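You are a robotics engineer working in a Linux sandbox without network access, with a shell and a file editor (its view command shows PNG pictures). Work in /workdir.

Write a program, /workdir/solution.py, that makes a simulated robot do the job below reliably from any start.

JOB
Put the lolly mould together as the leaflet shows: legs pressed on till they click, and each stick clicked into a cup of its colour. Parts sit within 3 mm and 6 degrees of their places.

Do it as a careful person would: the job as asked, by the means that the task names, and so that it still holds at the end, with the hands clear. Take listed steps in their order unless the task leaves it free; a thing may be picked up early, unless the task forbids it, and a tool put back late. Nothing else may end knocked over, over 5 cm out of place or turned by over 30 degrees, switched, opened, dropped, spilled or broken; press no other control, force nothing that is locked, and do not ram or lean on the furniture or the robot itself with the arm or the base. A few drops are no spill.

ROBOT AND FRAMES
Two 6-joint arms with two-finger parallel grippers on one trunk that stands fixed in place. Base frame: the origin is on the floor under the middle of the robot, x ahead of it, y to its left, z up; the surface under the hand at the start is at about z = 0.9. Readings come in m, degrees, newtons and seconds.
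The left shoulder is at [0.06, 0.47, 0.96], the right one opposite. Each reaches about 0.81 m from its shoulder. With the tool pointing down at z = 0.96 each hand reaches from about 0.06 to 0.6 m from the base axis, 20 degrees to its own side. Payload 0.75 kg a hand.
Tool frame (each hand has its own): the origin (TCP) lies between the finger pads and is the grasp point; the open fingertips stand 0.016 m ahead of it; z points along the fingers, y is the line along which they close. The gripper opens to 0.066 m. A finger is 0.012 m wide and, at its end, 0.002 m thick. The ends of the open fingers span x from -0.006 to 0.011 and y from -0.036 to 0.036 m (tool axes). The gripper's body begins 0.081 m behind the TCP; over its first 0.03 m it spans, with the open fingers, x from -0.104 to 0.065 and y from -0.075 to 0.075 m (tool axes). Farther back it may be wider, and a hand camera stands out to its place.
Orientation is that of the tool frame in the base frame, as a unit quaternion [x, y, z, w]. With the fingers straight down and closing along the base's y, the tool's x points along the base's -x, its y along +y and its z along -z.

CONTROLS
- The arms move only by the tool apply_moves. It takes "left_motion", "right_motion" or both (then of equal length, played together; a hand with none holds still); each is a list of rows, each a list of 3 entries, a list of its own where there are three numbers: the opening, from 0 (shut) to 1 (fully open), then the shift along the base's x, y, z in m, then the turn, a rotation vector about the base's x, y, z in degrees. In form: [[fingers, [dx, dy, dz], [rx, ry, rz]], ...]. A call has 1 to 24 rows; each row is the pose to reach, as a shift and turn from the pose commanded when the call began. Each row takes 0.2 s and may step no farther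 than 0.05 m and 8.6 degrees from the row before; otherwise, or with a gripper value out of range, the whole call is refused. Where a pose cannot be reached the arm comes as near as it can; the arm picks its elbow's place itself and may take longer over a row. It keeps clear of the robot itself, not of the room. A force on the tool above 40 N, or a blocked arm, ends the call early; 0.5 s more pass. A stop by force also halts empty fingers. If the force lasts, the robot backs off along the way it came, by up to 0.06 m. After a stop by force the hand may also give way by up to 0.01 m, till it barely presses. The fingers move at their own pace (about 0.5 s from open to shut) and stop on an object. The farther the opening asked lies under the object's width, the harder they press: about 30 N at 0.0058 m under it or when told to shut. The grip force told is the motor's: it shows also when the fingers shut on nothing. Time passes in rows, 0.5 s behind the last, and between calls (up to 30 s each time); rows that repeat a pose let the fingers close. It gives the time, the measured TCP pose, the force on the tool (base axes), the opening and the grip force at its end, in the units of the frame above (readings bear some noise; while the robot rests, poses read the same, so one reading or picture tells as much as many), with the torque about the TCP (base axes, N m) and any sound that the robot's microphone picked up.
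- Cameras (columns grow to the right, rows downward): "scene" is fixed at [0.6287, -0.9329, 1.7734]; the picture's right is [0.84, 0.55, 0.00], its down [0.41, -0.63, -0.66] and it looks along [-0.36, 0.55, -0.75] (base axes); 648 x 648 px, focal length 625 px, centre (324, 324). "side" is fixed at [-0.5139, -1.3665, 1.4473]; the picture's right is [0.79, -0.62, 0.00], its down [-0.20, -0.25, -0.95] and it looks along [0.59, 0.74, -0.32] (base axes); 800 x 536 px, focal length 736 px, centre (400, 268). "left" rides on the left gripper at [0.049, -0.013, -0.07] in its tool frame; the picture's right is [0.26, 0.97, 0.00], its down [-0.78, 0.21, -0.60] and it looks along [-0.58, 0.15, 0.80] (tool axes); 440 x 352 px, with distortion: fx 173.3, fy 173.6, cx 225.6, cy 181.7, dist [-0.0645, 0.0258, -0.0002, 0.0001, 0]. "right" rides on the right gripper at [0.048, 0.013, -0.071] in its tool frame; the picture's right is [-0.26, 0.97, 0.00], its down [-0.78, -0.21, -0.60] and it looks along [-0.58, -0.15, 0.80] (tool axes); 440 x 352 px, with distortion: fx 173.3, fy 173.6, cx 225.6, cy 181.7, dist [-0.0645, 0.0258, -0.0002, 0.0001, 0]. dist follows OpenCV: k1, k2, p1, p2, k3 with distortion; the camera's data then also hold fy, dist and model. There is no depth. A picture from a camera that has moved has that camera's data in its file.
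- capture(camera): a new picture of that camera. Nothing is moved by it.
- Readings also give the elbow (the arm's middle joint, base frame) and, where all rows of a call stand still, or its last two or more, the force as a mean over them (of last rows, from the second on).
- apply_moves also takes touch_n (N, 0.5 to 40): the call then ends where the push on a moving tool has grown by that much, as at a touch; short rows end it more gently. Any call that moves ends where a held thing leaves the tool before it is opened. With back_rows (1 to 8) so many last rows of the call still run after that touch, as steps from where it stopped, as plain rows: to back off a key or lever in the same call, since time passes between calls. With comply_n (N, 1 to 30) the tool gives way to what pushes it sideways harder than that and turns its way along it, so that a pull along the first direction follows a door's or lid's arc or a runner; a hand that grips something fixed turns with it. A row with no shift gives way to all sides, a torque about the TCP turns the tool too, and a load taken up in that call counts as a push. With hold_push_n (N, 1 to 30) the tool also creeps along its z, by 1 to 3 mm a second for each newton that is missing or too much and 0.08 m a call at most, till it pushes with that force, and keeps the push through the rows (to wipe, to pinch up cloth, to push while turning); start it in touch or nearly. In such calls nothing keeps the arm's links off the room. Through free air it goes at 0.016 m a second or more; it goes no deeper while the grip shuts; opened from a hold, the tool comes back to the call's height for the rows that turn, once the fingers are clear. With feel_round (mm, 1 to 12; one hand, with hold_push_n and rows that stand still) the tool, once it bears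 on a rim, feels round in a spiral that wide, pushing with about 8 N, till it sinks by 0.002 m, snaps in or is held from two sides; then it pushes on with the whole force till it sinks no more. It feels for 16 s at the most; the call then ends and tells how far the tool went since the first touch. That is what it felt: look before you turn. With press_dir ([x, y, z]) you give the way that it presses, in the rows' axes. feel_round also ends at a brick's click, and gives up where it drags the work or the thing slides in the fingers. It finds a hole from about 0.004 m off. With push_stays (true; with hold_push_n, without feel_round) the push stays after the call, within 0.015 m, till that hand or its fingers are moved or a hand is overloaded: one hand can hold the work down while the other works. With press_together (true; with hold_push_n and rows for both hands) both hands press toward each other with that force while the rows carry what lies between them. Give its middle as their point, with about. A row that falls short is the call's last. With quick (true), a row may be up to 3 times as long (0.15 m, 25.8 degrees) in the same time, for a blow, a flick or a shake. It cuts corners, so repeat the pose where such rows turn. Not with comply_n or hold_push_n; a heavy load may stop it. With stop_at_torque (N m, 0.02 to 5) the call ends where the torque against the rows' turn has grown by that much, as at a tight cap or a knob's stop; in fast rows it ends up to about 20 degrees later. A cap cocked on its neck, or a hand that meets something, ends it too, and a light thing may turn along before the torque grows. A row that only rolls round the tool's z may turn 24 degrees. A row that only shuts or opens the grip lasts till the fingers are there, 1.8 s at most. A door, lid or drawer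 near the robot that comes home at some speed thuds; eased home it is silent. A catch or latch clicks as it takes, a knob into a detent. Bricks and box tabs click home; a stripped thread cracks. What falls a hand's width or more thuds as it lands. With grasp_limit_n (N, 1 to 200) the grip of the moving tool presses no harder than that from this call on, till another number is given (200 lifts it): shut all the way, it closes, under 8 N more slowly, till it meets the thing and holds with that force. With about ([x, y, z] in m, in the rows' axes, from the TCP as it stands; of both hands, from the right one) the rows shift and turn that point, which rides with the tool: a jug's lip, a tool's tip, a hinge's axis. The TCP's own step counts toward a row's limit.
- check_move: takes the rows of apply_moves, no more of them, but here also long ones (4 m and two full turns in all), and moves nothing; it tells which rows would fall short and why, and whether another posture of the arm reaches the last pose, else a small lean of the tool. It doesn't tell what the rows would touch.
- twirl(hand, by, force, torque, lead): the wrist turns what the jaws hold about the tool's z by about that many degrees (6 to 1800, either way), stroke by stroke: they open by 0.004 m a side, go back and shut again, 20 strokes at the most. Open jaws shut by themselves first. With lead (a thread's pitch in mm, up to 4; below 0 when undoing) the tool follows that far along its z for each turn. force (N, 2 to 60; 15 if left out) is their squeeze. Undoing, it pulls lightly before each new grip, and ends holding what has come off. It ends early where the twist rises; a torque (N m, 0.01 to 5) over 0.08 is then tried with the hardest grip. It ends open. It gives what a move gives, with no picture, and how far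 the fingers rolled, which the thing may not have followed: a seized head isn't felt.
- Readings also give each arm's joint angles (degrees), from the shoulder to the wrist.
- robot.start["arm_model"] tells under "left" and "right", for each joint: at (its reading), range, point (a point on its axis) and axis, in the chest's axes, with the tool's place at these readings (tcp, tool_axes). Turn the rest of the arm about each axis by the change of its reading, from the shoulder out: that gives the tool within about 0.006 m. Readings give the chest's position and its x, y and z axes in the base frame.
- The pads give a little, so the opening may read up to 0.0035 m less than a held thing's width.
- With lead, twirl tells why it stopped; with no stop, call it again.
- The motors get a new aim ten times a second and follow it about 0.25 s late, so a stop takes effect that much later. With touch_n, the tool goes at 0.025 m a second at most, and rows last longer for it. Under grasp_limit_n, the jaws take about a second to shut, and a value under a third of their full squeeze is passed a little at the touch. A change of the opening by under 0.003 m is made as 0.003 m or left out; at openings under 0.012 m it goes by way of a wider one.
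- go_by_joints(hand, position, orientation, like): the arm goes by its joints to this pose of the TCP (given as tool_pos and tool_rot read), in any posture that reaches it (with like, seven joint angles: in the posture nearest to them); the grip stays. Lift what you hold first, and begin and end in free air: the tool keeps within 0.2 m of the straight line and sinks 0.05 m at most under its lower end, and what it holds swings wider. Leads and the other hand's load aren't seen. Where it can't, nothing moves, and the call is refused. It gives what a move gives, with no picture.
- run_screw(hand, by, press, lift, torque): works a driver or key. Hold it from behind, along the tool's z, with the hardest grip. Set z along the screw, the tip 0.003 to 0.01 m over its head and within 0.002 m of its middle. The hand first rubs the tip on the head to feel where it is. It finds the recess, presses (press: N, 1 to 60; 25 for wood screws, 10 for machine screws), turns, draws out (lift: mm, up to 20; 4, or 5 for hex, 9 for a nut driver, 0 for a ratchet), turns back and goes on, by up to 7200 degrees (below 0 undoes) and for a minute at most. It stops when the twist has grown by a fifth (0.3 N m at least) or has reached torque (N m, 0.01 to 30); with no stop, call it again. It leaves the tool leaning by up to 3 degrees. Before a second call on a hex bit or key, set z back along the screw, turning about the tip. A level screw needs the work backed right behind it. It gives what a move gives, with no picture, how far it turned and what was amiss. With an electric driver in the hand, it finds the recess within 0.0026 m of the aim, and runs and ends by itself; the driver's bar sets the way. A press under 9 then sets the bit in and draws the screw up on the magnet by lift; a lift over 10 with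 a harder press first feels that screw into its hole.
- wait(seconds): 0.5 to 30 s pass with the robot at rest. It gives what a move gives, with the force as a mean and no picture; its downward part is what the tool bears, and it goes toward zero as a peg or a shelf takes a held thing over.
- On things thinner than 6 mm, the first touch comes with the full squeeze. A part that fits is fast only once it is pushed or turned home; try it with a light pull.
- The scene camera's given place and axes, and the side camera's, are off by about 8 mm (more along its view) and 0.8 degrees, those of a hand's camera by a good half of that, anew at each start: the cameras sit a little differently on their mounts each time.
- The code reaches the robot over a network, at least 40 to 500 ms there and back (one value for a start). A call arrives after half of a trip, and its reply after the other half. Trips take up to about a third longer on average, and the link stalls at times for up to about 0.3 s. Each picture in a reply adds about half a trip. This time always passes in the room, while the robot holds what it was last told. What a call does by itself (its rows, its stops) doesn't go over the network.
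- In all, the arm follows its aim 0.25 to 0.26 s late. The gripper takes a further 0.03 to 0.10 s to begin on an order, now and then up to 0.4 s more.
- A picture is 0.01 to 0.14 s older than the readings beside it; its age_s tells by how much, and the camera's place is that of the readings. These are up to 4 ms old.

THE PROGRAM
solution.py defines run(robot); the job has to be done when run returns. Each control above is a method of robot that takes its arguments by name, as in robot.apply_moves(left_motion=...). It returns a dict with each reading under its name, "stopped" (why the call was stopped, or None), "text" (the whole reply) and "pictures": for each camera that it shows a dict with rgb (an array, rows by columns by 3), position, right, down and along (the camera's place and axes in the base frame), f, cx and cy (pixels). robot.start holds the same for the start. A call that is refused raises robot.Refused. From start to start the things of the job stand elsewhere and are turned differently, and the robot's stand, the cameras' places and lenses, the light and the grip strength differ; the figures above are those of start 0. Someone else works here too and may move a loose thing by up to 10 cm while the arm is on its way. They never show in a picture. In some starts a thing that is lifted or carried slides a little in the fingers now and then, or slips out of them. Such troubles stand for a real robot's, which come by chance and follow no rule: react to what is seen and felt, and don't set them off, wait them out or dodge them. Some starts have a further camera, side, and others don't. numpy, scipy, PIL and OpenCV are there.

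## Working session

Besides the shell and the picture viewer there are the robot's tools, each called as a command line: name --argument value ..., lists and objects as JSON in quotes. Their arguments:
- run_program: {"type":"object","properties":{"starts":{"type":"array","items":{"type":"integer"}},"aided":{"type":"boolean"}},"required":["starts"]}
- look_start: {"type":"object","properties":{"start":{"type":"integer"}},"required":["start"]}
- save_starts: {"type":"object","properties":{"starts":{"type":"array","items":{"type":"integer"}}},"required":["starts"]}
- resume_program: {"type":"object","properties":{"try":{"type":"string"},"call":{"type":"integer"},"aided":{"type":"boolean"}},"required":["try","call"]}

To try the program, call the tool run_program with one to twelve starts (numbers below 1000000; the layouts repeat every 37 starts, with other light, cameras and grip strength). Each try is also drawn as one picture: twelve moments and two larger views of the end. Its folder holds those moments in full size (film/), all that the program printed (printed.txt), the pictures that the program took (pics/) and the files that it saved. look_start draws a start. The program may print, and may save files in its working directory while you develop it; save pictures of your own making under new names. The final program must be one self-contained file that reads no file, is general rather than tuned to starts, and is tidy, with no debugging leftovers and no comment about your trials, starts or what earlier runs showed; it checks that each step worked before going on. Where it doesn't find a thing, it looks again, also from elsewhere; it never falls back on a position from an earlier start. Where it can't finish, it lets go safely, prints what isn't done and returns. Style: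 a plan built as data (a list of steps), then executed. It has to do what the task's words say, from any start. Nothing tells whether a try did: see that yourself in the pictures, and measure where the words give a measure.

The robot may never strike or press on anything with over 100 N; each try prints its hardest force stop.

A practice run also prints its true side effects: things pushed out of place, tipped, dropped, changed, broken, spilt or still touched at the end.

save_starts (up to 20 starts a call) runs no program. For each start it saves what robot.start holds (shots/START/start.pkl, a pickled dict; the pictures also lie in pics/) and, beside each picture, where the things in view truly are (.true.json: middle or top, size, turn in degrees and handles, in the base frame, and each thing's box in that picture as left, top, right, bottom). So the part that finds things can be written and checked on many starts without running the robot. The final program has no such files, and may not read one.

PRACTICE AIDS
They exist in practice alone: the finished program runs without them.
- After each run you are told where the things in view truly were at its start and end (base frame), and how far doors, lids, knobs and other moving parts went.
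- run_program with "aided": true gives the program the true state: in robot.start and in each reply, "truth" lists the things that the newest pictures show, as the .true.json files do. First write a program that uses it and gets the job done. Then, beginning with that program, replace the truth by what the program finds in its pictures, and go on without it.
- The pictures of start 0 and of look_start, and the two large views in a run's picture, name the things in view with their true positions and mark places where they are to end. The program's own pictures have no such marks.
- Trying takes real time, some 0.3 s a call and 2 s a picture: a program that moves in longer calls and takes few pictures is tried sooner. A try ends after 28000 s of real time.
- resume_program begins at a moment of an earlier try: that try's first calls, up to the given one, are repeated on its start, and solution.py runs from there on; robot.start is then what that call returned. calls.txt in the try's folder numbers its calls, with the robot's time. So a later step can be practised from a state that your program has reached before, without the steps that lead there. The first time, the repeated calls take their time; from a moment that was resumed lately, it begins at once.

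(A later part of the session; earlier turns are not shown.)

```bash
cd /workdir/dev; cat src/l_run.py src/g_arm.py
```

```text
# ---------------------------------------------------------------- the job

class Seating:
    """How a kind of part is fitted. Lengths are in mm, heights count from the seat."""

    def __init__(self, on, z, halts, end, inside, clicks, vague=None):
        self.on, self.z = on, z     # what bears it, and the seat's height on that
        self.halts = halts          # the heights at which it is lined up, with tolerances
        self.end = end              # how far it is then lowered
        self.inside = inside        # how low it gets only when it is in
        self.clicks = clicks        # whether it has to be pressed till it clicks
        self.vague = vague          # how well the hand's own camera should tell the seat's place


SEATINGS = {
    "leg": Seating("stand", STAND_FLOOR, [(36, 8), (19, 1.1)], end=7, inside=10.5, clicks=True, vague=0.4),
    "bar": Seating("stand", STAND_FLOOR + SHOULDER, [(48, 8), (21, 1.1)], end=0, inside=5, clicks=False),
    "cup": Seating("bar", BAR_TOP - COLLAR, [(75, 3.5), (25, 2.5)], end=2, inside=9, clicks=False, vague=1.0),
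    "stick": Seating("cup", CUP_TOP - DISC, [(64, 6), (13, 1.2)], end=0, inside=3.2, clicks=True, vague=0.45),
}
PUSHES = (23, 27, 32)       # N
# Where to aim (mm beside the seat, in the part's axes) when a part does not go in.
AIMS = [(0, 0), (0, 0), (-1.8, 0), (1.8, 0), (0, 1.8), (0, -1.8), (-3.5, 0), (3.5, 0)]
ATTEMPTS = 8


class Step:
    """One part to fit: its kind, its place along the stand (mm, toward the robot's right) and its colour."""

    def __init__(self, kind, x=0, colour=None):
        self.kind, self.x, self.colour, self.seating = kind, x, colour, SEATINGS[kind]

    def __str__(self):
        return " ".join(filter(None, [self.colour, self.kind, f"at {self.x} mm"]))


PLAN = ([Step("leg", x) for x in PEGS[::-1]] + [Step("bar")]
        + [Step(kind, x, colour) for kind in ("cup", "stick") for x, colour in zip(CUP_HOLES, COLOURS * 2)])


class Job:
    def __init__(self, robot):
        self.world = World(robot)
        self.hands = Hands(self.world)
        self.done = {}      # the fitted part for each (kind, x)

    def ready(self, step):
        """Whether what bears the step's part is in place."""
        needs = {"leg": [], "bar": [("leg", x) for x in PEGS], "cup": [("bar", 0)], "stick": [("cup", step.x)]}
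        return all(need in self.done for need in needs[step.kind])

    def support(self, step):
        """What bears a step's part, and the seat's pose on it."""
        seating = step.seating
        if seating.on == "cup":
            return self.done["cup", step.x], at(z=seating.z * MM)
        return getattr(self.world, seating.on), at(step.x * MM, 0, seating.z * MM)

    def planner(self, step, part):
        support, local = self.support(step)
        return Planner(self.world, part, support, support.pose @ local, step.seating)

    def holder(self):
        return next((arm for arm in self.world.arms[::-1] if arm.held), None)

    def choose(self, step):
        """A planner and a route for the part that is in a hand, or else for a loose one that suits the step."""
        world, arm = self.world, self.holder()
        loose = [part for part in world.parts if part not in world.seated and (part.kind, part.colour) == (step.kind, step.colour)]
        if not any(part.known for part in loose):
            world.find(loose[0], world.kit.pose[:3, 3])
        for part in [arm.held] if arm else sorted((part for part in loose if part.known), key=lambda part: part.pose[1, 3]):
            planner = self.planner(step, part)
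            route = planner.from_hand(arm) if arm else planner.from_rest()
            if route.cost < np.inf:
                return planner, route
        if not arm:
            world.lost.update({part: part.pose[:3, 3] for part in loose if part.known})
            for part in loose:
                part.known = False
        raise Failed(f"no {step.kind} could be taken")

    def fetch(self, step):
        """Gets a part for the step into the right hand."""
        planner, route = self.choose(step)
        for _ in range(4):
            if not self.holder():
                self.hands.take(route.arm, planner.part, route.grip, route.spin)
            if route.then == "hand over":
                self.hands.hand_over(planner)
            if route.then != "set down":
                return
            self.hands.set_down(route.arm, route.spot)
            planner = self.planner(step, planner.part)
            route = planner.from_rest()
            if route.cost == np.inf:
                break
        raise Failed(f"the {planner.part} could not be brought to the right hand")

    def observe(self, support):
        """Looks at the held part and at what is to bear it. The bar hides that from its own hand, so the other one looks."""
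        world, part = self.world, self.world.right.held
        view = self.hands.check_hold(world.right, support)
        if part is world.bar:
            view = world.look(world.left, part)
        trusted, self.hands.doubted = part is self.hands.doubted, part
        if not trusted and not view.fits[part] and view.fits[part].count > 24:
            raise Failed(f"the {part} is not seen in the fingers")
        fits = [result for body, result in view.fits.items() if body is world.stand or body in world.seated]
        if not any(fits) and sum(result.count for result in fits) > 40:
            world.lose(world.stand)
            raise Failed("the stand is not where it was")

    def push_home(self, step, target):
        """Lowers the lined-up part, and presses it if it has to click. Tells whether it is home."""
        world, arm, seating = self.world, self.world.right, step.seating
        part, clicks = arm.held, arm.clicks
        with suppress(Failed):
            arm.glide(carrying(arm, target(), seating.end), pace=5 * MM, free=False)
        part.loosen(spread([0.3, 3, 0.3], [1, 0.2, 1]), PINCH)
        if part is world.bar:
            world.stand.loosen(spread([0, 0, 0.3], [1, 1, 0]))
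            self.observe(world.stand)
        above = part.off(target())[1]
        inside = above < seating.inside * MM
        if step.kind == "leg" and not inside:       # it stands on top of the peg, which tells its height
            motion = adjoint(inverse(part.pose)) @ (part.jacobian() - world.stand.jacobian())
            world.estimate.measure(motion[5], (PEG_TOP - STAND_FLOOR - 0.5) * MM - above, 0.8 * MM)
        if inside and seating.clicks:
            for newtons in PUSHES:
                if arm.clicks == clicks:
                    with suppress(Failed):
                        arm.press(newtons)
            arm.press(0)
        world.stand.loosen(spread([0, 0, 0.8], [2.5, 2.5, 0]) / (1 if seating.on == "stand" else 2))
        return arm.clicks > clicks if seating.clicks else inside

    def insert(self, step, support, local):
        """Lines the held part up and pushes it home, feeling round its place if it does not go in."""
        arm = self.world.right
        for number, aim in enumerate(AIMS):
            def target():
                return support.pose @ local @ at(*np.multiply(aim, MM))
            for index, (height, tolerance) in enumerate(step.seating.halts):
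                if index:
                    arm.glide(carrying(arm, target(), height), pace=9 * MM)
                if index or not number:
                    self.hands.line_up(arm, target, height, tolerance, lambda: self.observe(support))
            if self.push_home(step, target):
                return
        arm.hold = Grip(step.kind, arm.hold.tool, arm.hold.width, seats=step.kind == "bar")
        raise Failed(f"the {arm.held} does not go in")

    def seat(self, step):
        world, hands, arm = self.world, self.hands, self.world.right
        part, grip = arm.held, arm.hold
        support, local = self.support(step)
        rise, (_, i) = step.seating.halts[0][0], self.planner(step, part).fitting(grip)
        if i is None:
            raise Failed(f"the {part} cannot be fitted with this grip")
        local = local @ grip.spins[i]
        hands.aim = support.pose @ local @ grip.tool
        world.make_way(arm, hands.aim)
        world.travel(arm, carrying(arm, support.pose @ local, rise + 3))
        if part is world.bar:
            world.face(world.left, carry(world.stand.pose, [-0.05, 0, 0.05]), 0.27, slant=45 * DEG)
        try:
            self.insert(step, support, local)
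        except Failed:
            arm.glide(raised(arm.tool.pose, max(0, rise * MM - part.off(support.pose @ local)[1])))
            raise
        part.put(support, local, spread(1.5, 1.5))
        hands.let_go(arm, grip)
        world.make_way(arm, hands.aim)
        if not step.seating.clicks:
            self.verify(part, support, local)
        part.put(support, local, spread(0.1, 0.3) if part is world.bar else spread(0.5, [0.5, 0.5, 0.3]))
        self.done[step.kind, step.x] = part
        if step.kind == "leg":
            world.join(part, step.x)
        else:
            world.seated.add(part)

    def verify(self, part, support, local):
        """Sees that a part which does not click has stayed in its place, if need be from farther off too."""
        world, arm = self.world, self.world.right
        for distance in (None, 0.18, 0.26):
            if distance:
                world.inspect(arm, carry(part.pose, part.middle), distance)
            if world.look(arm, part).fits[part]:
                beside, above, tilt = part.off(support.pose @ local)
                if beside < 4.5 * MM and abs(above) < 3.5 * MM and tilt < 5 * DEG:
                    return
        world.lose(part)
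        raise Failed(f"the {part} does not sit in its place")

    def perform(self, step):
        self.world.setbacks = []
        for _ in range(ATTEMPTS):
            try:
                self.world.survey()
                self.fetch(step)
                self.seat(step)
                return
            except Failed as trouble:
                print(f"{step}: {trouble}")
            self.world.setbacks.append(self.hands.aim)
            with suppress(Failed):
                self.hands.sort_out()
        for _ in range(3):
            with suppress(Failed):
                self.put_away(step)

    def put_away(self, step):
        """Sets down what is still in a hand."""
        arm = self.holder()
        if arm:
            planner = self.planner(step, arm.held)
            route = planner.set_down(arm, {arm.hold: 0}, planner.spots(True) + planner.spots(False))
            if route.cost < np.inf:
                return self.hands.set_down(arm, route.spot)
            part = arm.held
            drop = carry(part.pose, part.points)[:, 2].min() - self.world.ground(part.pose[:3, 3])
            with suppress(Failed):
                arm.glide(self.hands.above_ground(arm, raised(arm.tool.pose, -drop)), pace=5 * MM, free=False)
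            self.world.lose(part)
            self.hands.let_go(arm, arm.hold)


def run(robot):
    job = Job(robot)
    for step in PLAN:
        if job.ready(step):
            job.perform(step)
    for arm in job.world.arms:
        with suppress(Failed):
            job.world.park(arm)
    undone = [str(step) for step in PLAN if (step.kind, step.x) not in job.done]
    print("Not done: " + ", ".join(undone) if undone else "The mould is put together.")


# ---------------------------------------------------------------- the arms

FULL_GAP = 66 * MM
STIFFNESS = np.array([100.0, 265, 227, 50, 92, 15])     # N m per rad of each joint
PLAY = np.array([0.26, 0.15, 0.12, 0.12, 0.14, 0.26]) * DEG     # how far a joint trails its aim through friction
PLAY_PER_LOAD = np.array([0, 0.12, 0.12, 0, 0, 0]) * DEG        # and how much more for each N m that it bears
PINCH = np.array([3.5, 0, 8]) * MM                      # the point between the fingertips that meets a part's axis


class Tool(Body):
    """A gripper. It lies off its reading by errors of the joints, and by a rest that changes as it moves."""
    ERRORS = np.r_[np.full(6, 1.0 * DEG), np.full(3, 1.0 * DEG), spread(1.2, 3), np.full(3, 3 * MM)]
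    REST = spread(0.5, 1.8)

    def __init__(self, estimate, chain, reading):
        super().__init__(estimate, "tool")
        self.chain, self.errors = chain, estimate.add(len(self.ERRORS))
        estimate.reset(self.errors, np.diag(self.ERRORS ** 2))
        self.put(None, reading, self.REST)
        self.gains = self.gains_at(reading)

    def gains_at(self, reading):
        """Its motion, in its own axes, for each error: joint offsets, sag under weight, its mount, the arm's place."""
        twists = self.chain.twists(self.chain.solve(reading)[0])
        levers = (np.cross(twists[:3].T, carry(reading, [0, 0, -0.12])) + twists[3:].T)[:, 2]
        sag = (twists * levers)[:, [1, 2, 4]] / [0.5, 0.3, 0.08]
        to_own = adjoint(inverse(reading))
        return np.hstack([to_own @ twists, to_own @ sag, np.eye(6), to_own[:, 3:]])

    def moved_to(self, reading):
        step = inverse(self.anchor) @ reading
        way = np.linalg.norm(step[:3, 3]) / 0.25 + np.linalg.norm(rotvec(step)) / (60 * DEG)
        if way > 0.002:
            self.estimate.fade(self.block, np.exp(-way - 0.01), self.REST)
        self.anchor, self.gains = reading, self.gains_at(reading)

    @property
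    def local(self):
        return nudge(self.anchor, self.gains @ self.estimate.mean[self.errors] + self.estimate.mean[self.block])

    def jacobian(self):
        J = super().jacobian()
        J[:, self.errors] = J[:, self.block] @ self.gains
        return J

    def reading_for(self, T):
        """What the arm will read when the tool truly is at T."""
        reading = T
        for _ in range(2):
            error = self.gains_at(reading) @ self.estimate.mean[self.errors] + self.estimate.mean[self.block]
            reading = T @ inverse(nudge(np.eye(4), error))
        return reading


class Arm:
    """One arm with its gripper and camera. Poses are true ones unless they are called readings."""

    def __init__(self, robot, estimate, hand):
        start = robot.start
        self.robot, self.hand, self.side = robot, hand, 1 if hand == "left" else -1
        self.chain = Chain(start["arm_model"][hand], pose(np.array(start["chest axes"]).T, start["chest position"]))
        self.tool = Tool(estimate, self.chain, self.reading_in(start))
        self.camera = Body(estimate, "camera")
        picture = start["pictures"].get(hand) or robot.capture(camera=hand)["pictures"][hand]
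        axes = Rotation.from_matrix(np.array([picture["right"], picture["down"], picture["along"]]).T).as_matrix()
        self.camera.put(self.tool, inverse(self.tool.anchor) @ pose(axes, picture["position"]), spread(0.35, 5))
        self.lens = View(picture)
        self.backdrop = np.asarray(picture["rgb"])      # the brightest of its pictures, till the fingers are found in it
        self.lead, self.opening, self.gap, self.clicks = np.zeros(6), FULL_GAP, -1.0, 0
        self.held, self.hold = None, None
        self.take_in(start)

    def reading_in(self, reply):
        return pose(Rotation.from_quat(reply[self.hand + "_tool_rot"]).as_matrix(), reply[self.hand + "_tool_pos"])

    def take_in(self, reply):
        self.tool.moved_to(self.reading_in(reply))
        self.angles = self.chain.solve(self.tool.anchor)[0]
        self.force = np.array(reply[self.hand + "_wrist_force"])
        if abs(reply[self.hand + "_finger_gap"] - self.gap) > 0.3 * MM:
            self.gap = reply[self.hand + "_finger_gap"]
            self.tool.reshape(hand_shapes(self.gap))

    def capture(self):
        """A new picture. The first ones also tell where the camera sits, by the open fingers in them."""
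        picture = self.robot.capture(camera=self.hand)["pictures"][self.hand]
        if self.backdrop is not None and self.gap > FULL_GAP - 1.5 * MM:
            self.backdrop = np.maximum(self.backdrop, picture["rgb"])
            if fit(View(dict(picture, rgb=self.backdrop)), self.camera, self.tool, [], 40):
                self.backdrop = None
        return View(picture)

    def send(self, aims):
        """One call that takes the joints' aims through these angles, raised by what the arm sags."""
        start, *poses = [self.chain.placed(aim + self.chain.load(aim) / STIFFNESS)[2] for aim in [self.angles + self.lead] + aims]
        rows = [[float(np.clip(self.opening / FULL_GAP, 0, 1)), (T[:3, 3] - start[:3, 3]).tolist(),
                 (rotvec(T[:3, :3] @ start[:3, :3].T) / DEG).tolist()] for T in poses]
        try:
            reply = self.robot.apply_moves(**{self.hand + "_motion": rows})
        except self.robot.Refused as refusal:
            raise Failed(f"a move was refused: {refusal}")
        for arm in self.pair:
            before = arm.angles
            arm.take_in(reply)
            arm.lead = arm.lead + before - arm.angles
        self.clicks += any("heard" in line and ("snap" in line or "click" in line) for line in reply["text"].splitlines())
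        self.lead = np.zeros(6) if reply["stopped"] else aims[-1] - self.angles
        if reply["stopped"]:
            raise Failed(f"the {self.hand} arm stopped: {reply['stopped']}")
        if any(arm.held and arm.gap < 1.5 * MM for arm in self.pair):
            raise Failed("a part has slipped out of the fingers")

    def follow(self, path, free=True):
        """Goes through a list of joint angles. Each joint's aim leads it by the play that its friction makes."""
        path = [self.angles] + list(path)
        poses = [self.chain.placed(angles)[2] for angles in path]
        path = [angles for k in range(1, len(path))
                for angles in np.linspace(path[k - 1], path[k], 1 + steps(poses[k - 1], poses[k], 40 * MM, 6.5 * DEG))[1:]]
        for first in range(0, len(path), 23):
            aims, last, lead = [], self.angles, self.lead
            for angles in path[first:first + 23]:
                play = PLAY + PLAY_PER_LOAD * np.abs(self.chain.load(angles))
                wanted = np.clip(0.7 * lead + 20 * (angles - last), -play, play)
                lead = lead + (wanted - lead) / max(1, np.abs(wanted - lead).max() / (1.2 * DEG))
                aims.append(angles + lead)
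                last = angles
            self.send(aims + aims[-1:])
            if free:
                self.lead = np.clip(0.4 * lead + 0.6 * self.lead, -play, play)

    def glide(self, *goals, pace=12 * MM, free=True):
        """Goes through poses in straight lines, by steps of pace. Not free: it may meet something."""
        readings = [self.tool.anchor]
        for goal in goals:
            start, end = readings[-1], self.tool.reading_for(goal)
            count = steps(start, end, pace, 4 * DEG)
            readings += [blend(start, end, (k + 1) / count) for k in range(count)]
        path, margin = self.chain.solve(np.array(readings[1:]))
        if margin.min() < -15 * DEG:
            raise Failed(f"a pose is out of the {self.hand} arm's reach")
        self.follow(path, free)

    def miss(self, goal):
        """How far the fingers and what they hold are from where they should be."""
        step = inverse(self.tool.pose) @ goal
        return np.linalg.norm(step[:3, 3]) + 0.05 * np.linalg.norm(rotvec(step))

    def settle(self, goal, tolerance):
        """Makes up for a miss, unless the hand rests on something."""
        for _ in range(2):
            if self.miss(goal) > tolerance and self.force[2] < 7:
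                self.glide(goal)

    def grip(self, opening):
        """Opens or shuts the fingers and waits till they rest."""
        self.opening = opening
        self.send([self.angles + self.lead] * 4)

    def press(self, newtons):
        """Pushes straight down, harder row by row."""
        force = -UP * newtons
        start, end = self.lead, self.chain.twists(self.angles).T @ np.r_[np.cross(self.tool.anchor[:3, 3], force), force] / STIFFNESS
        count = 2 + int(np.abs(end - start).max() / (1.5 * DEG))
        self.send([self.angles + start + (end - start) * min(1, (k + 1) / count) for k in range(count + 1)])
```

```bash
cd /workdir/dev; cat src/a_base.py src/b_shapes.py src/c_models.py src/d_view.py
```

```text
"""Puts the lolly mould together: two legs, the holder bar, six cups, six sticks.

Everything is located by fitting the parts' outlines to the hand cameras' pictures. One filter
holds the parts' poses together with the errors of the arms and cameras. Parts that the right hand
cannot reach are brought to it by the left hand.
"""
from contextlib import suppress
from functools import cached_property, lru_cache
from itertools import product
from types import SimpleNamespace

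import cv2
import numpy as np
from scipy.ndimage import binary_fill_holes
from scipy.spatial import ConvexHull
from scipy.spatial.transform import Rotation

MM = 1e-3
DEG = np.pi / 180
TABLE = 0.9
UP = np.array([0.0, 0.0, 1.0])
HANDS = ("left", "right")


class Failed(Exception):
    """A step did not work out; the text says why."""


# ---------------------------------------------------------------- poses (4 x 4 matrices)

def pose(R=np.eye(3), t=(0, 0, 0)):
    T = np.eye(4)
    T[:3, :3] = R
    T[:3, 3] = t
    return T


def rot(vector):
    return cv2.Rodrigues(np.asarray(vector, float).reshape(3, 1))[0]


def turns(axis, angles):
    """Rotations about one axis by an array of angles."""
    K, angles = np.cross(np.eye(3), axis), np.asarray(angles)[..., None, None]
    return np.eye(3) + np.sin(angles) * K + (1 - np.cos(angles)) * K @ K


def rotvec(R):
    return Rotation.from_matrix(R[:3, :3]).as_rotvec()


def at(x=0.0, y=0.0, z=0.0, yaw=0.0):
    return pose(rot([0, 0, yaw]), (x, y, z))


def shifted(T, shift):
    return pose(T[:3, :3], T[:3, 3] + shift)


def inverse(T):
    return pose(T[:3, :3].T, -T[:3, :3].T @ T[:3, 3])


def carry(T, points):
    return np.asarray(points) @ T[:3, :3].T + T[:3, 3]


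def nudge(T, d):
    """T turned by d[:3] and shifted by d[3:], both in its own axes."""
    return T @ pose(rot(d[:3]), d[3:])


def unit(v):
    return v / np.maximum(np.linalg.norm(v, axis=-1, keepdims=True), 1e-12)


def adjoint(T):
    """Maps a small motion in T's own axes to one about the base frame's origin."""
    R = T[:3, :3]
    return np.block([[R, np.zeros((3, 3))], [np.cross(T[:3, 3], R.T).T, R]])


def turn_onto(a, b):
    """The shortest rotation that takes direction a to direction b."""
    axis = np.cross(a, b)
    return rot(unit(axis) * np.arctan2(np.linalg.norm(axis), a @ b))


def angle_between(a, b):
    return np.arctan2(np.linalg.norm(np.cross(a, b)), a @ b)


def yaw_of(T):
    return np.arctan2(T[1, 0], T[0, 0])


def steps(A, B, length, angle):
    """How many steps of at most this length and angle lead from pose A to pose B."""
    step = inverse(A) @ B
    return 1 + int(max(np.linalg.norm(step[:3, 3]) / length, np.linalg.norm(rotvec(step)) / angle))


def blend(A, B, s):
    """The pose that lies the share s of the way from A to B."""
    turn = rotvec(B[:3, :3] @ A[:3, :3].T)
    return pose(rot(turn * s) @ A[:3, :3], A[:3, 3] + s * (B[:3, 3] - A[:3, 3]))


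# ---------------------------------------------------------------- shapes
# outline(eye, step) gives the edge points seen from eye, with tangents and outward directions;
# hides(eye, points, grow) tells which lines of sight pass through the shape;
# distance(points) is the distance from its surface; points lie on it. All in the owner's frame.

def dotted(a, b, spacing):
    return np.linspace(a, b, 2 + int(np.linalg.norm(b - a) / spacing))


class Lathe:
    """A solid of revolution; the profile (r, z in mm) runs from the bottom's middle to the top's."""

    def __init__(self, profile, centre=(0, 0), look=None):
        self.profile = np.array(profile, float) * MM
        self.centre = np.array([centre[0], centre[1], 0.0]) * MM
        self.look = look
        self.runs = np.diff(self.profile, axis=0)
        self.normals = unit(np.stack([self.runs[:, 1], -self.runs[:, 0]], 1))
        rings = np.vstack([dotted(a, b, 12 * MM) for a, b in zip(self.profile[1:-2], self.profile[2:-1])])
        self.points = self.centre + np.array([(r * np.cos(a), r * np.sin(a), z) for r, z in np.unique(rings, axis=0)
                                              for a in np.linspace(0, 2 * np.pi, 4 + int(r / (1.5 * MM)), endpoint=False)])

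    def outline(self, eye, step):
        eye = eye - self.centre
        reach, heading = np.hypot(eye[0], eye[1]) + 1e-9, np.arctan2(eye[1], eye[0])
        rows = []
        for i, ((r, z), run, (nr, nz)) in enumerate(zip(self.profile, self.runs, self.normals)):
            length = np.hypot(*run)
            cosine = (r * nr - nz * (eye[2] - z)) / (nr * reach) if abs(nr) > 1e-6 else 2.0
            if abs(cosine) < 1 and length > 0.7 * step:
                count = max(1, int(length / step))
                s = (np.arange(count) + 0.5) / count
                for side in (-1, 1):
                    a = heading + side * np.arccos(cosine)
                    out = np.array([np.cos(a), np.sin(a), 0.0])
                    P = np.outer(r + s * run[0], out) + np.outer(z + s * run[1], UP)
                    rows.append(np.hstack([P, np.tile(np.r_[unit(run[0] * out + run[1] * UP), nr * out + nz * UP], (count, 1))]))
            before = self.normals[i - 1]
            if i and before[0] * nz - before[1] * nr > 1e-6:
                a = np.linspace(0, 2 * np.pi, max(10, int(2 * np.pi * r / step)), endpoint=False)
                out = np.stack([np.cos(a + heading), np.sin(a + heading), 0 * a], 1)
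                facing = [n[0] * (reach * np.cos(a) - r) + n[1] * (eye[2] - z) > 0 for n in (before, (nr, nz))]
                ring = np.hstack([r * out + z * UP, np.cross(UP, out), (before[0] + nr) * out + (before[1] + nz) * UP])
                rows.append(ring[facing[0] != facing[1]])
        rows = np.vstack(rows) if rows else np.zeros((0, 9))
        rows[:, :3] += self.centre
        return rows

    def hides(self, eye, points, grow):
        eye = eye - self.centre
        ray = points - self.centre - eye
        rise = np.where(np.abs(ray[:, 2]) < 1e-9, 1e-9, ray[:, 2])
        tall = self.runs[:, 1] + 2 * min(grow, 0) > 0
        r, z, dr, dz = np.hstack([self.profile[:-1], self.runs])[tall].T[:, :, None]
        low, high = (z - grow - eye[2]) / rise, (z + dz + grow - eye[2]) / rise
        first = np.maximum(np.minimum(low, high), 0)
        last = np.minimum(np.maximum(low, high), 1 - 3 * max(grow, 0) / np.linalg.norm(ray, axis=1))
        r0, r1 = r + grow + dr / dz * (eye[2] - z), dr / dz * rise
        a = ray[:, 0] ** 2 + ray[:, 1] ** 2 - r1 ** 2
        b = ray[:, :2] @ eye[:2] - r0 * r1
        t = np.stack([first, last, np.minimum(np.maximum(-b / np.maximum(a, 1e-12), first), last)])
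        return ((first < last) & ((a * t * t + 2 * b * t + eye[:2] @ eye[:2] - r0 * r0).min(0) < 0)).any(0)

    def distance(self, points):
        local = points - self.centre
        rz = np.stack([np.hypot(local[..., 0], local[..., 1]), local[..., 2]], -1)[..., None, :] - self.profile[:-1]
        s = np.clip((rz * self.runs).sum(-1) / (self.runs ** 2).sum(-1), 0, 1)
        gap = np.linalg.norm(rz - s[..., None] * self.runs, axis=-1).min(-1)
        radius = np.interp(local[..., 2], self.profile[:, 1] + np.arange(len(self.profile)) * 1e-9, self.profile[:, 0])
        return np.where(rz[..., 0, 0] < radius, -gap, gap)


class Block:
    """The convex hull of some corners (mm). It hides things and is in the way, but has no outline."""
    look = None

    def __init__(self, corners, spacing=15):
        corners = np.array(corners, float) * MM
        hull = ConvexHull(corners)
        self.planes = np.unique(hull.equations.round(6), axis=0)
        edges = [np.intersect1d(hull.simplices[i], hull.simplices[j]) for i, near in enumerate(hull.neighbors) for j in near
                 if i < j and hull.equations[i, :3] @ hull.equations[j, :3] < 0.99]
        self.points = np.unique(np.vstack([dotted(*corners[edge], spacing * MM) for edge in edges]), axis=0)

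    def hides(self, eye, points, grow):
        start = self.planes[:, :3] @ eye + self.planes[:, 3] - grow
        if start.max() < 8 * MM:        # the camera's own housing
            return np.zeros(len(points), bool)
        rate = (points - eye) @ self.planes[:, :3].T
        t = -start / np.where(np.abs(rate) < 1e-12, 1e-12, rate)
        enter = np.where(rate < 0, t, 0).max(1)
        leave = np.where(rate < 0, 1, t).min(1)
        return enter < np.minimum(leave, 1 - 3 * max(grow, 0) / np.linalg.norm(points - eye, axis=1))

    def distance(self, points):
        return (points @ self.planes[:, :3].T + self.planes[:, 3]).max(-1)


class Plate(Block):
    """A level block with a row of holes (mm) along x, through which things can be seen."""

    def __init__(self, corners, holes, radius):
        super().__init__(corners)
        self.holes, self.radius = np.outer(holes, [MM, 0]), radius * MM

    def hides(self, eye, points, grow):
        ray = points - eye
        crossings = np.array([eye[:2] + ray[:, :2] * (z - eye[2]) / np.minimum(ray[:, 2:], -1e-6) for z in np.unique(self.points[:, 2])])
        through = np.linalg.norm(crossings[:, :, None] - self.holes, axis=-1) < self.radius
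        return super().hides(eye, points, grow) & ~through.all(0).any(1)


class Edge:
    """A line (corners in mm) round a level face, which lies to its left.

    seen: "always"; "far" where the wall below it faces away; "near" where that wall faces the eye.
    """
    points = np.zeros((0, 3))

    def __init__(self, corners, look, seen="always", closed=True):
        corners = np.array(corners, float) * MM
        self.corners = np.vstack([corners, corners[:1]]) if closed else corners
        self.look, self.seen = look, seen
        self.runs = np.diff(self.corners, axis=0)
        self.marks = np.r_[0, np.cumsum(np.linalg.norm(self.runs, axis=1))]

    def outline(self, eye, step):
        count = max(8, int(self.marks[-1] / step))
        s = (np.arange(count) + 0.5) / count * self.marks[-1]
        i = np.searchsorted(self.marks, s) - 1
        along = unit(self.runs[i])
        P = self.corners[i] + along * (s - self.marks[i])[:, None]
        out = np.cross(along, UP)
        near = ((eye - P) * out).sum(1) > 0
        keep = {"always": near | True, "far": ~near, "near": near}[self.seen]
        return np.hstack([P, along, out])[keep]


def box(xs, ys, zs):
    return Block([(x, y, z) for x in xs for y in ys for z in zs])


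def rectangle(xs, ys, z):
    return [(xs[0], ys[0], z), (xs[1], ys[0], z), (xs[1], ys[1], z), (xs[0], ys[1], z)]


def rounded(half_x, half_y, radius, z):
    return [(sx * (half_x - radius) + radius * np.cos(a), sy * (half_y - radius) + radius * np.sin(a), z)
            for k, (sx, sy) in enumerate([(1, 1), (-1, 1), (-1, -1), (1, -1)])
            for a in np.linspace(k, k + 1, 7) * np.pi / 2]


def hole(x, y, z, radius):
    return [(x + radius * np.cos(a), y - radius * np.sin(a), z) for a in np.linspace(0, 2 * np.pi, 36, endpoint=False)]


# ---------------------------------------------------------------- the things (mm)
# Round parts have their origin at the middle of their lower end, the long ones at the middle of
# their underside with x along them. The kit's origin lies under the bar's bed, y away from the robot.

COLOURS = ("pink", "yellow", "teal")
CUP_HOLES = (-110, -66, -22, 22, 66, 110)
PEGS = (-146, 146)
KIT_SLOTS = (-150, -90, -30, 30, 90, 150)
KIT_ROWS = {"stick": 61, "cup": 121}
KIT_LEGS = ((-190.5, -3), (190.5, -3))
KIT_TOP, KIT_PLATE, KIT_SOCKET, KIT_BED = 21, 6, 4, 14
STAND_FLOOR, PEG_TOP, SHOULDER, BAR_TOP, COLLAR, CUP_TOP, PLUG, DISC = 3, 17, 82.5, 10, 63, 78, 46.3, 52.4

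PROFILES = {
    "cup": [(0, 0), (7, 0), (10.1, 3.6), (14.7, 59.8), (17.8, 64.6), (18, CUP_TOP), (0, CUP_TOP)],
    "stick": [(0, 0), (2.8, 0), (3.3, 1.5), (3.4, PLUG), (13.1, PLUG), (14.1, PLUG + 2), (14.1, DISC), (19.4, DISC), (19.4, 55.2),
              (7.1, 55.2), (7.5, 91.8), (5.3, 95), (0, 95)],
    "leg": [(0, 0), (12, 0), (12, 4.8), (9.2, 15.6), (9.1, SHOULDER), (5.1, SHOULDER), (5.1, 95.4), (3.9, 98), (0, 98)],
}


def part_shapes(kind, colour=None):
    if kind != "bar":
        return [Lathe(PROFILES[kind], look=colour or "any")]
    bottom, top = (rectangle((-161, 161), (-24, 24), z) for z in (0, BAR_TOP))
    return ([Plate(bottom + top, CUP_HOLES, 15), Edge(top, "bright")]
            + [Edge(hole(x, 0, BAR_TOP, 16.5), "bright") for x in CUP_HOLES]
            + [Edge(hole(x, 0, BAR_TOP, 5.6), "bright") for x in PEGS])


def stand_shapes():
    rim = [box((-155, 155), (y, y + 2), (0, 12.5)) for y in (-42, 40)] + [box((x, x + 2), (-32, 32), (0, 12.5)) for x in (-164.5, 162.5)]
    pegs = [Lathe([(0, STAND_FLOOR), (4.7, STAND_FLOOR), (4.7, 14.6), (3.6, 15.8), (0, PEG_TOP)], (x, 0), "any") for x in PEGS]
    return rim + pegs + [box((-158, 158), (-36, 36), (0, STAND_FLOOR)), Edge(rounded(165, 42.5, 14, 12.9), "white")]


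def kit_shapes():
    block, plate = rectangle((-210, 210), (31, 153), KIT_TOP), rectangle((-210, 210), (-31, 31), KIT_PLATE)
    return ([box((-210, 210), (31, 153), (0, KIT_TOP)), box((-210, 210), (-31, 31), (0, KIT_PLATE)),
             Edge(block[1:] + block[:1], "grey", "far", False), Edge(plate[3:] + plate[:3], "grey", "far", False),
             Edge(block[:2], "bright", "near", False)]
            + [box((x - 4, x + 4), (-28, 28), (KIT_PLATE, KIT_BED)) for x in (-80, 80)]
            + [box((x - 4, x + 4), (y - 4, y + 4), (KIT_PLATE, PEG_TOP)) for x, y in KIT_LEGS]
            + [Edge(hole(x, KIT_ROWS[kind], KIT_TOP, r), "bright") for x in KIT_SLOTS for kind, r in (("cup", 13), ("stick", 3.5))])


def surrounding_shapes():
    """The leaflet's board, which leans back to the right of the kit, and the kitchenware behind; in the kit's frame."""
    return [Block([(x, y, z) for x in (630, 1070) for y, z in ((-15, 0), (200, 0), (125, 270), (160, 270))], 25),
            box((-200, 700), (275, 450), (0, 115))]


class Lines:
    """Straight pieces of outline (start, end, outward direction), as on the fingers."""
    look, points = "dark", Edge.points

    def __init__(self, pieces):
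        self.pieces = np.array(pieces, float) * MM

    def outline(self, eye, step):
        rows = []
        for start, end, out in self.pieces:
            count = max(3, int(np.linalg.norm(end - start) / step))
            s = (np.arange(count) + 0.5) / count
            rows.append(np.hstack([start + np.outer(s, end - start), np.tile(np.r_[unit(end - start), out], (count, 1))]))
        return np.vstack(rows)


# One finger, its y counted from the face that grips.
FINGER = dict(tip=(9, 0.07, 15.5), toe=(-0.9, -0.18, 14.9), tip_back=(9, 0.44, 15.5), knee=(20, 4, -39),
              knee_back=(19.8, 22.7, -37.2), heel=(-24.7, 6.16, -52.9))


def hand_shapes(gap):
    shapes = [box((-25, 25), (-79, 79), (-110, -78)), box((20, 69), (-33, 33), (-112, -66)),
              box((-108, -20), (-27, 27), (-142, -81)), box((-38, 38), (-41, 41), (-235, -108))]
    for side in (-1, 1):
        def placed(points):
            return [(x, side * (y + gap / MM / 2), z) for x, y, z in points]
        tip, toe, tip_back, knee, knee_back, heel = FINGER.values()
        shapes += [Block(placed([tip, toe, tip_back, (-1, 1.5, 15), knee, knee_back, heel, (-25, 24, -52)]), 6),
                   Block(placed([(x, y, z) for x, z in ((21, -38), (27, -44), (27, -54), (20, -81), (-27, -81), (-27, -52))
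                                 for y in (4, 25)])),
                   Lines([placed([tip_back, knee_back]) + [(1, side, 1)], placed([tip, toe]) + [(0, -side, 1)],
                          placed([toe, heel]) + [(-1, -side, 0)]])]
    return shapes


# ---------------------------------------------------------------- pictures

# How an edge looks: weights of red, green and blue for a value that falls from inside to outside.
# Other looks are a colour's name, "any" for every edge, and "pale", which prefers those against the wood.
LOOKS = {"bright": (0.33, 0.33, 0.33), "dark": (-0.33, -0.33, -0.33), "white": (-0.35, 0.15, 1.0), "grey": (-1.0, 0.0, 1.0)}


def ramp(value, low, high):
    return np.clip((value - low) / (high - low), 0, 1)


class View:
    """One picture with its lens."""

    def __init__(self, picture):
        self.image = cv2.GaussianBlur(np.asarray(picture["rgb"], np.float32), (0, 0), 0.7)
        self.size = np.array(self.image.shape[1::-1])
        self.focal = np.array([picture["f"], picture.get("fy", picture["f"])])
        self.centre = np.array([picture["cx"], picture["cy"]])
        self.distortion = np.array(picture.get("dist", np.zeros(5)), float)
        hue, saturation, value = cv2.split(cv2.cvtColor(self.image / 255, cv2.COLOR_RGB2HSV))

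        def near(middle, half):
            return ramp(np.abs((hue - middle + 180) % 360 - 180), half + 6, half - 6) * ramp(value, 0.10, 0.18)
        self.shares = {"pink": near(340, 26) * ramp(saturation, 0.18, 0.34),
                       "yellow": near(46, 15) * ramp(saturation, 0.52, 0.68),
                       "teal": near(170, 35) * ramp(saturation, 0.18, 0.36)}
        self.masks = {colour: np.float32(binary_fill_holes(share > 0.4)) for colour, share in self.shares.items()}     # cups are dark inside
        self.coolness = np.log((self.image[..., 2] + 8) / (self.image[..., 0] + 8))
        self.fields, self.fits = {}, {}

    def project(self, points):
        """Pixels of points given in the camera's axes."""
        xy = points[..., :2] / np.maximum(points[..., 2:], 1e-4)
        r2 = np.minimum((xy ** 2).sum(-1, keepdims=True), 5.0)
        k1, k2, p1, p2, k3 = self.distortion
        x, y = xy[..., :1], xy[..., 1:]
        skew = np.concatenate([2 * p1 * x * y + p2 * (r2 + 2 * x * x), p1 * (r2 + 2 * y * y) + 2 * p2 * x * y], -1)
        return (xy * (1 + r2 * (k1 + r2 * (k2 + r2 * k3))) + skew) * self.focal + self.centre

    def rays(self, pixels):
        """Lines of sight of pixels, in the camera's axes."""
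        rays = np.concatenate([(pixels - self.centre) / self.focal, np.ones(pixels.shape[:-1] + (1,))], -1)
        for _ in range(12):
            rays[..., :2] += (pixels - self.project(rays)) / self.focal
        return rays

    def contains(self, pixels, margin=3):
        return ((pixels > margin) & (pixels < self.size - 1 - margin)).all(-1)

    @staticmethod
    def read(image, pixels):
        pixels = pixels.astype(np.float32)
        return cv2.remap(image, pixels[..., 0], pixels[..., 1], cv2.INTER_LINEAR, borderMode=cv2.BORDER_REPLICATE)

    def field(self, look, blur):
        """Where edges of this look face (as x + iy), evened out in strength and blurred, for coarse searches."""
        if (look, blur) not in self.fields:
            if look in COLOURS:
                value = cv2.GaussianBlur(self.shares[look], (0, 0), 0.8) * 100
            elif look == "dark":
                value = -45 * np.log(self.image.mean(2).clip(25, 130))
            elif look in ("white", "pale"):
                value = 100 * self.coolness
            else:
                value = self.image @ np.float32(LOOKS.get(look, LOOKS["bright"]))
            fall = -np.dstack(np.gradient(value)[::-1])
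            strength = np.linalg.norm(fall, axis=2, keepdims=True)
            fall = cv2.GaussianBlur((fall * strength / (strength ** 2 + 25)).astype(np.float32), (0, 0), blur) * blur / 1.2
            self.fields[look, blur] = np.pad(fall[1:-1, 1:-1, 0] + 1j * fall[1:-1, 1:-1, 1], 1)
        return self.fields[look, blur]

    def agreement(self, pixels, normals, looks, blur):
        """How well each row of pixels lies on edges that face the normals' way."""
        total = np.zeros(len(pixels))
        column, row = (np.rint(pixels[..., k].clip(0, self.size[k] - 1)).astype(np.int32) for k in (0, 1))
        index = row * int(self.size[0]) + column
        for look in set(looks):
            chosen = looks == look
            facing = (self.field(look, blur).take(index[:, chosen]) * (normals[chosen] @ [1, -1j]).astype(np.complex64)).real
            total += (np.abs(facing) * 0.6 if look == "any" else facing).sum(1)
        return total / len(looks)

    def shows(self, colour, pixels):
        """The share of some pixels that have a colour."""
        return self.read(self.masks[colour], pixels[None]).mean()

    def find_edges(self, pixels, normals, looks, reach):
        """For each point: the offset of the best edge along its normal, how clear that edge is,
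        and whether the point lies amid its own colour, where no edge can be expected."""
        offsets = np.arange(-reach - 2.5, reach + 2.6, 0.5)
        lines = pixels[:, None] + offsets[:, None] * normals[:, None]
        beside = (normals[:, ::-1] * [1, -1])[:, None]
        profile = sum(self.read(self.image, lines + k * beside) for k in (-1, 0, 1)) / 3
        fall = profile[:, 2:-6] - profile[:, 6:-2]
        strength = np.linalg.norm(fall, axis=2) * 0.58
        gate = np.ones_like(strength)
        amid = np.zeros(len(pixels), bool)
        for look in set(looks):
            chosen = looks == look
            if look in LOOKS:
                strength[chosen] = fall[chosen] @ np.float32(LOOKS[look])
            if look == "dark":
                gate[chosen] = ramp(profile[chosen, :-8].mean(2), 110, 70) * ramp(profile[chosen, 8:].mean(2), 70, 100)
            elif look in ("white", "pale"):
                coolness = self.read(self.coolness, lines[chosen])
                gate[chosen] = ramp(coolness[:, :-8] - coolness[:, 8:], 0.04, 0.14).clip(0.4 * (look == "pale"))
            elif look in COLOURS:
                share = self.read(self.shares[look], lines[chosen])
                inside = self.read(self.shares[look], lines[chosen] - normals[chosen, None])
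                gate[chosen] = (0.55 + 0.45 * np.maximum(share, inside)[:, :-8]) * (1 - share[:, 8:])
                amid[chosen] = share[:, len(offsets) // 2 - 3:len(offsets) // 2 + 5].min(1) > 0.5
        before, here, after = strength[:, :-2], strength[:, 1:-1], strength[:, 2:]
        clear = np.where((here >= before) & (here > after), gate[:, 1:-1] * ramp(here, 3, 8) * here / (np.abs(here) + 10), 0)
        best = (clear * np.exp(-0.5 * (offsets[5:-5] / reach) ** 2)).argmax(1)
        before, here, after, clear = (a[np.arange(len(best)), best] for a in (before, here, after, clear))
        fine = 0.25 * (after - before) / np.maximum(2 * here - before - after, 1e-6)
        return offsets[5:-5][best] + fine.clip(-0.25, 0.25), clear, amid
```

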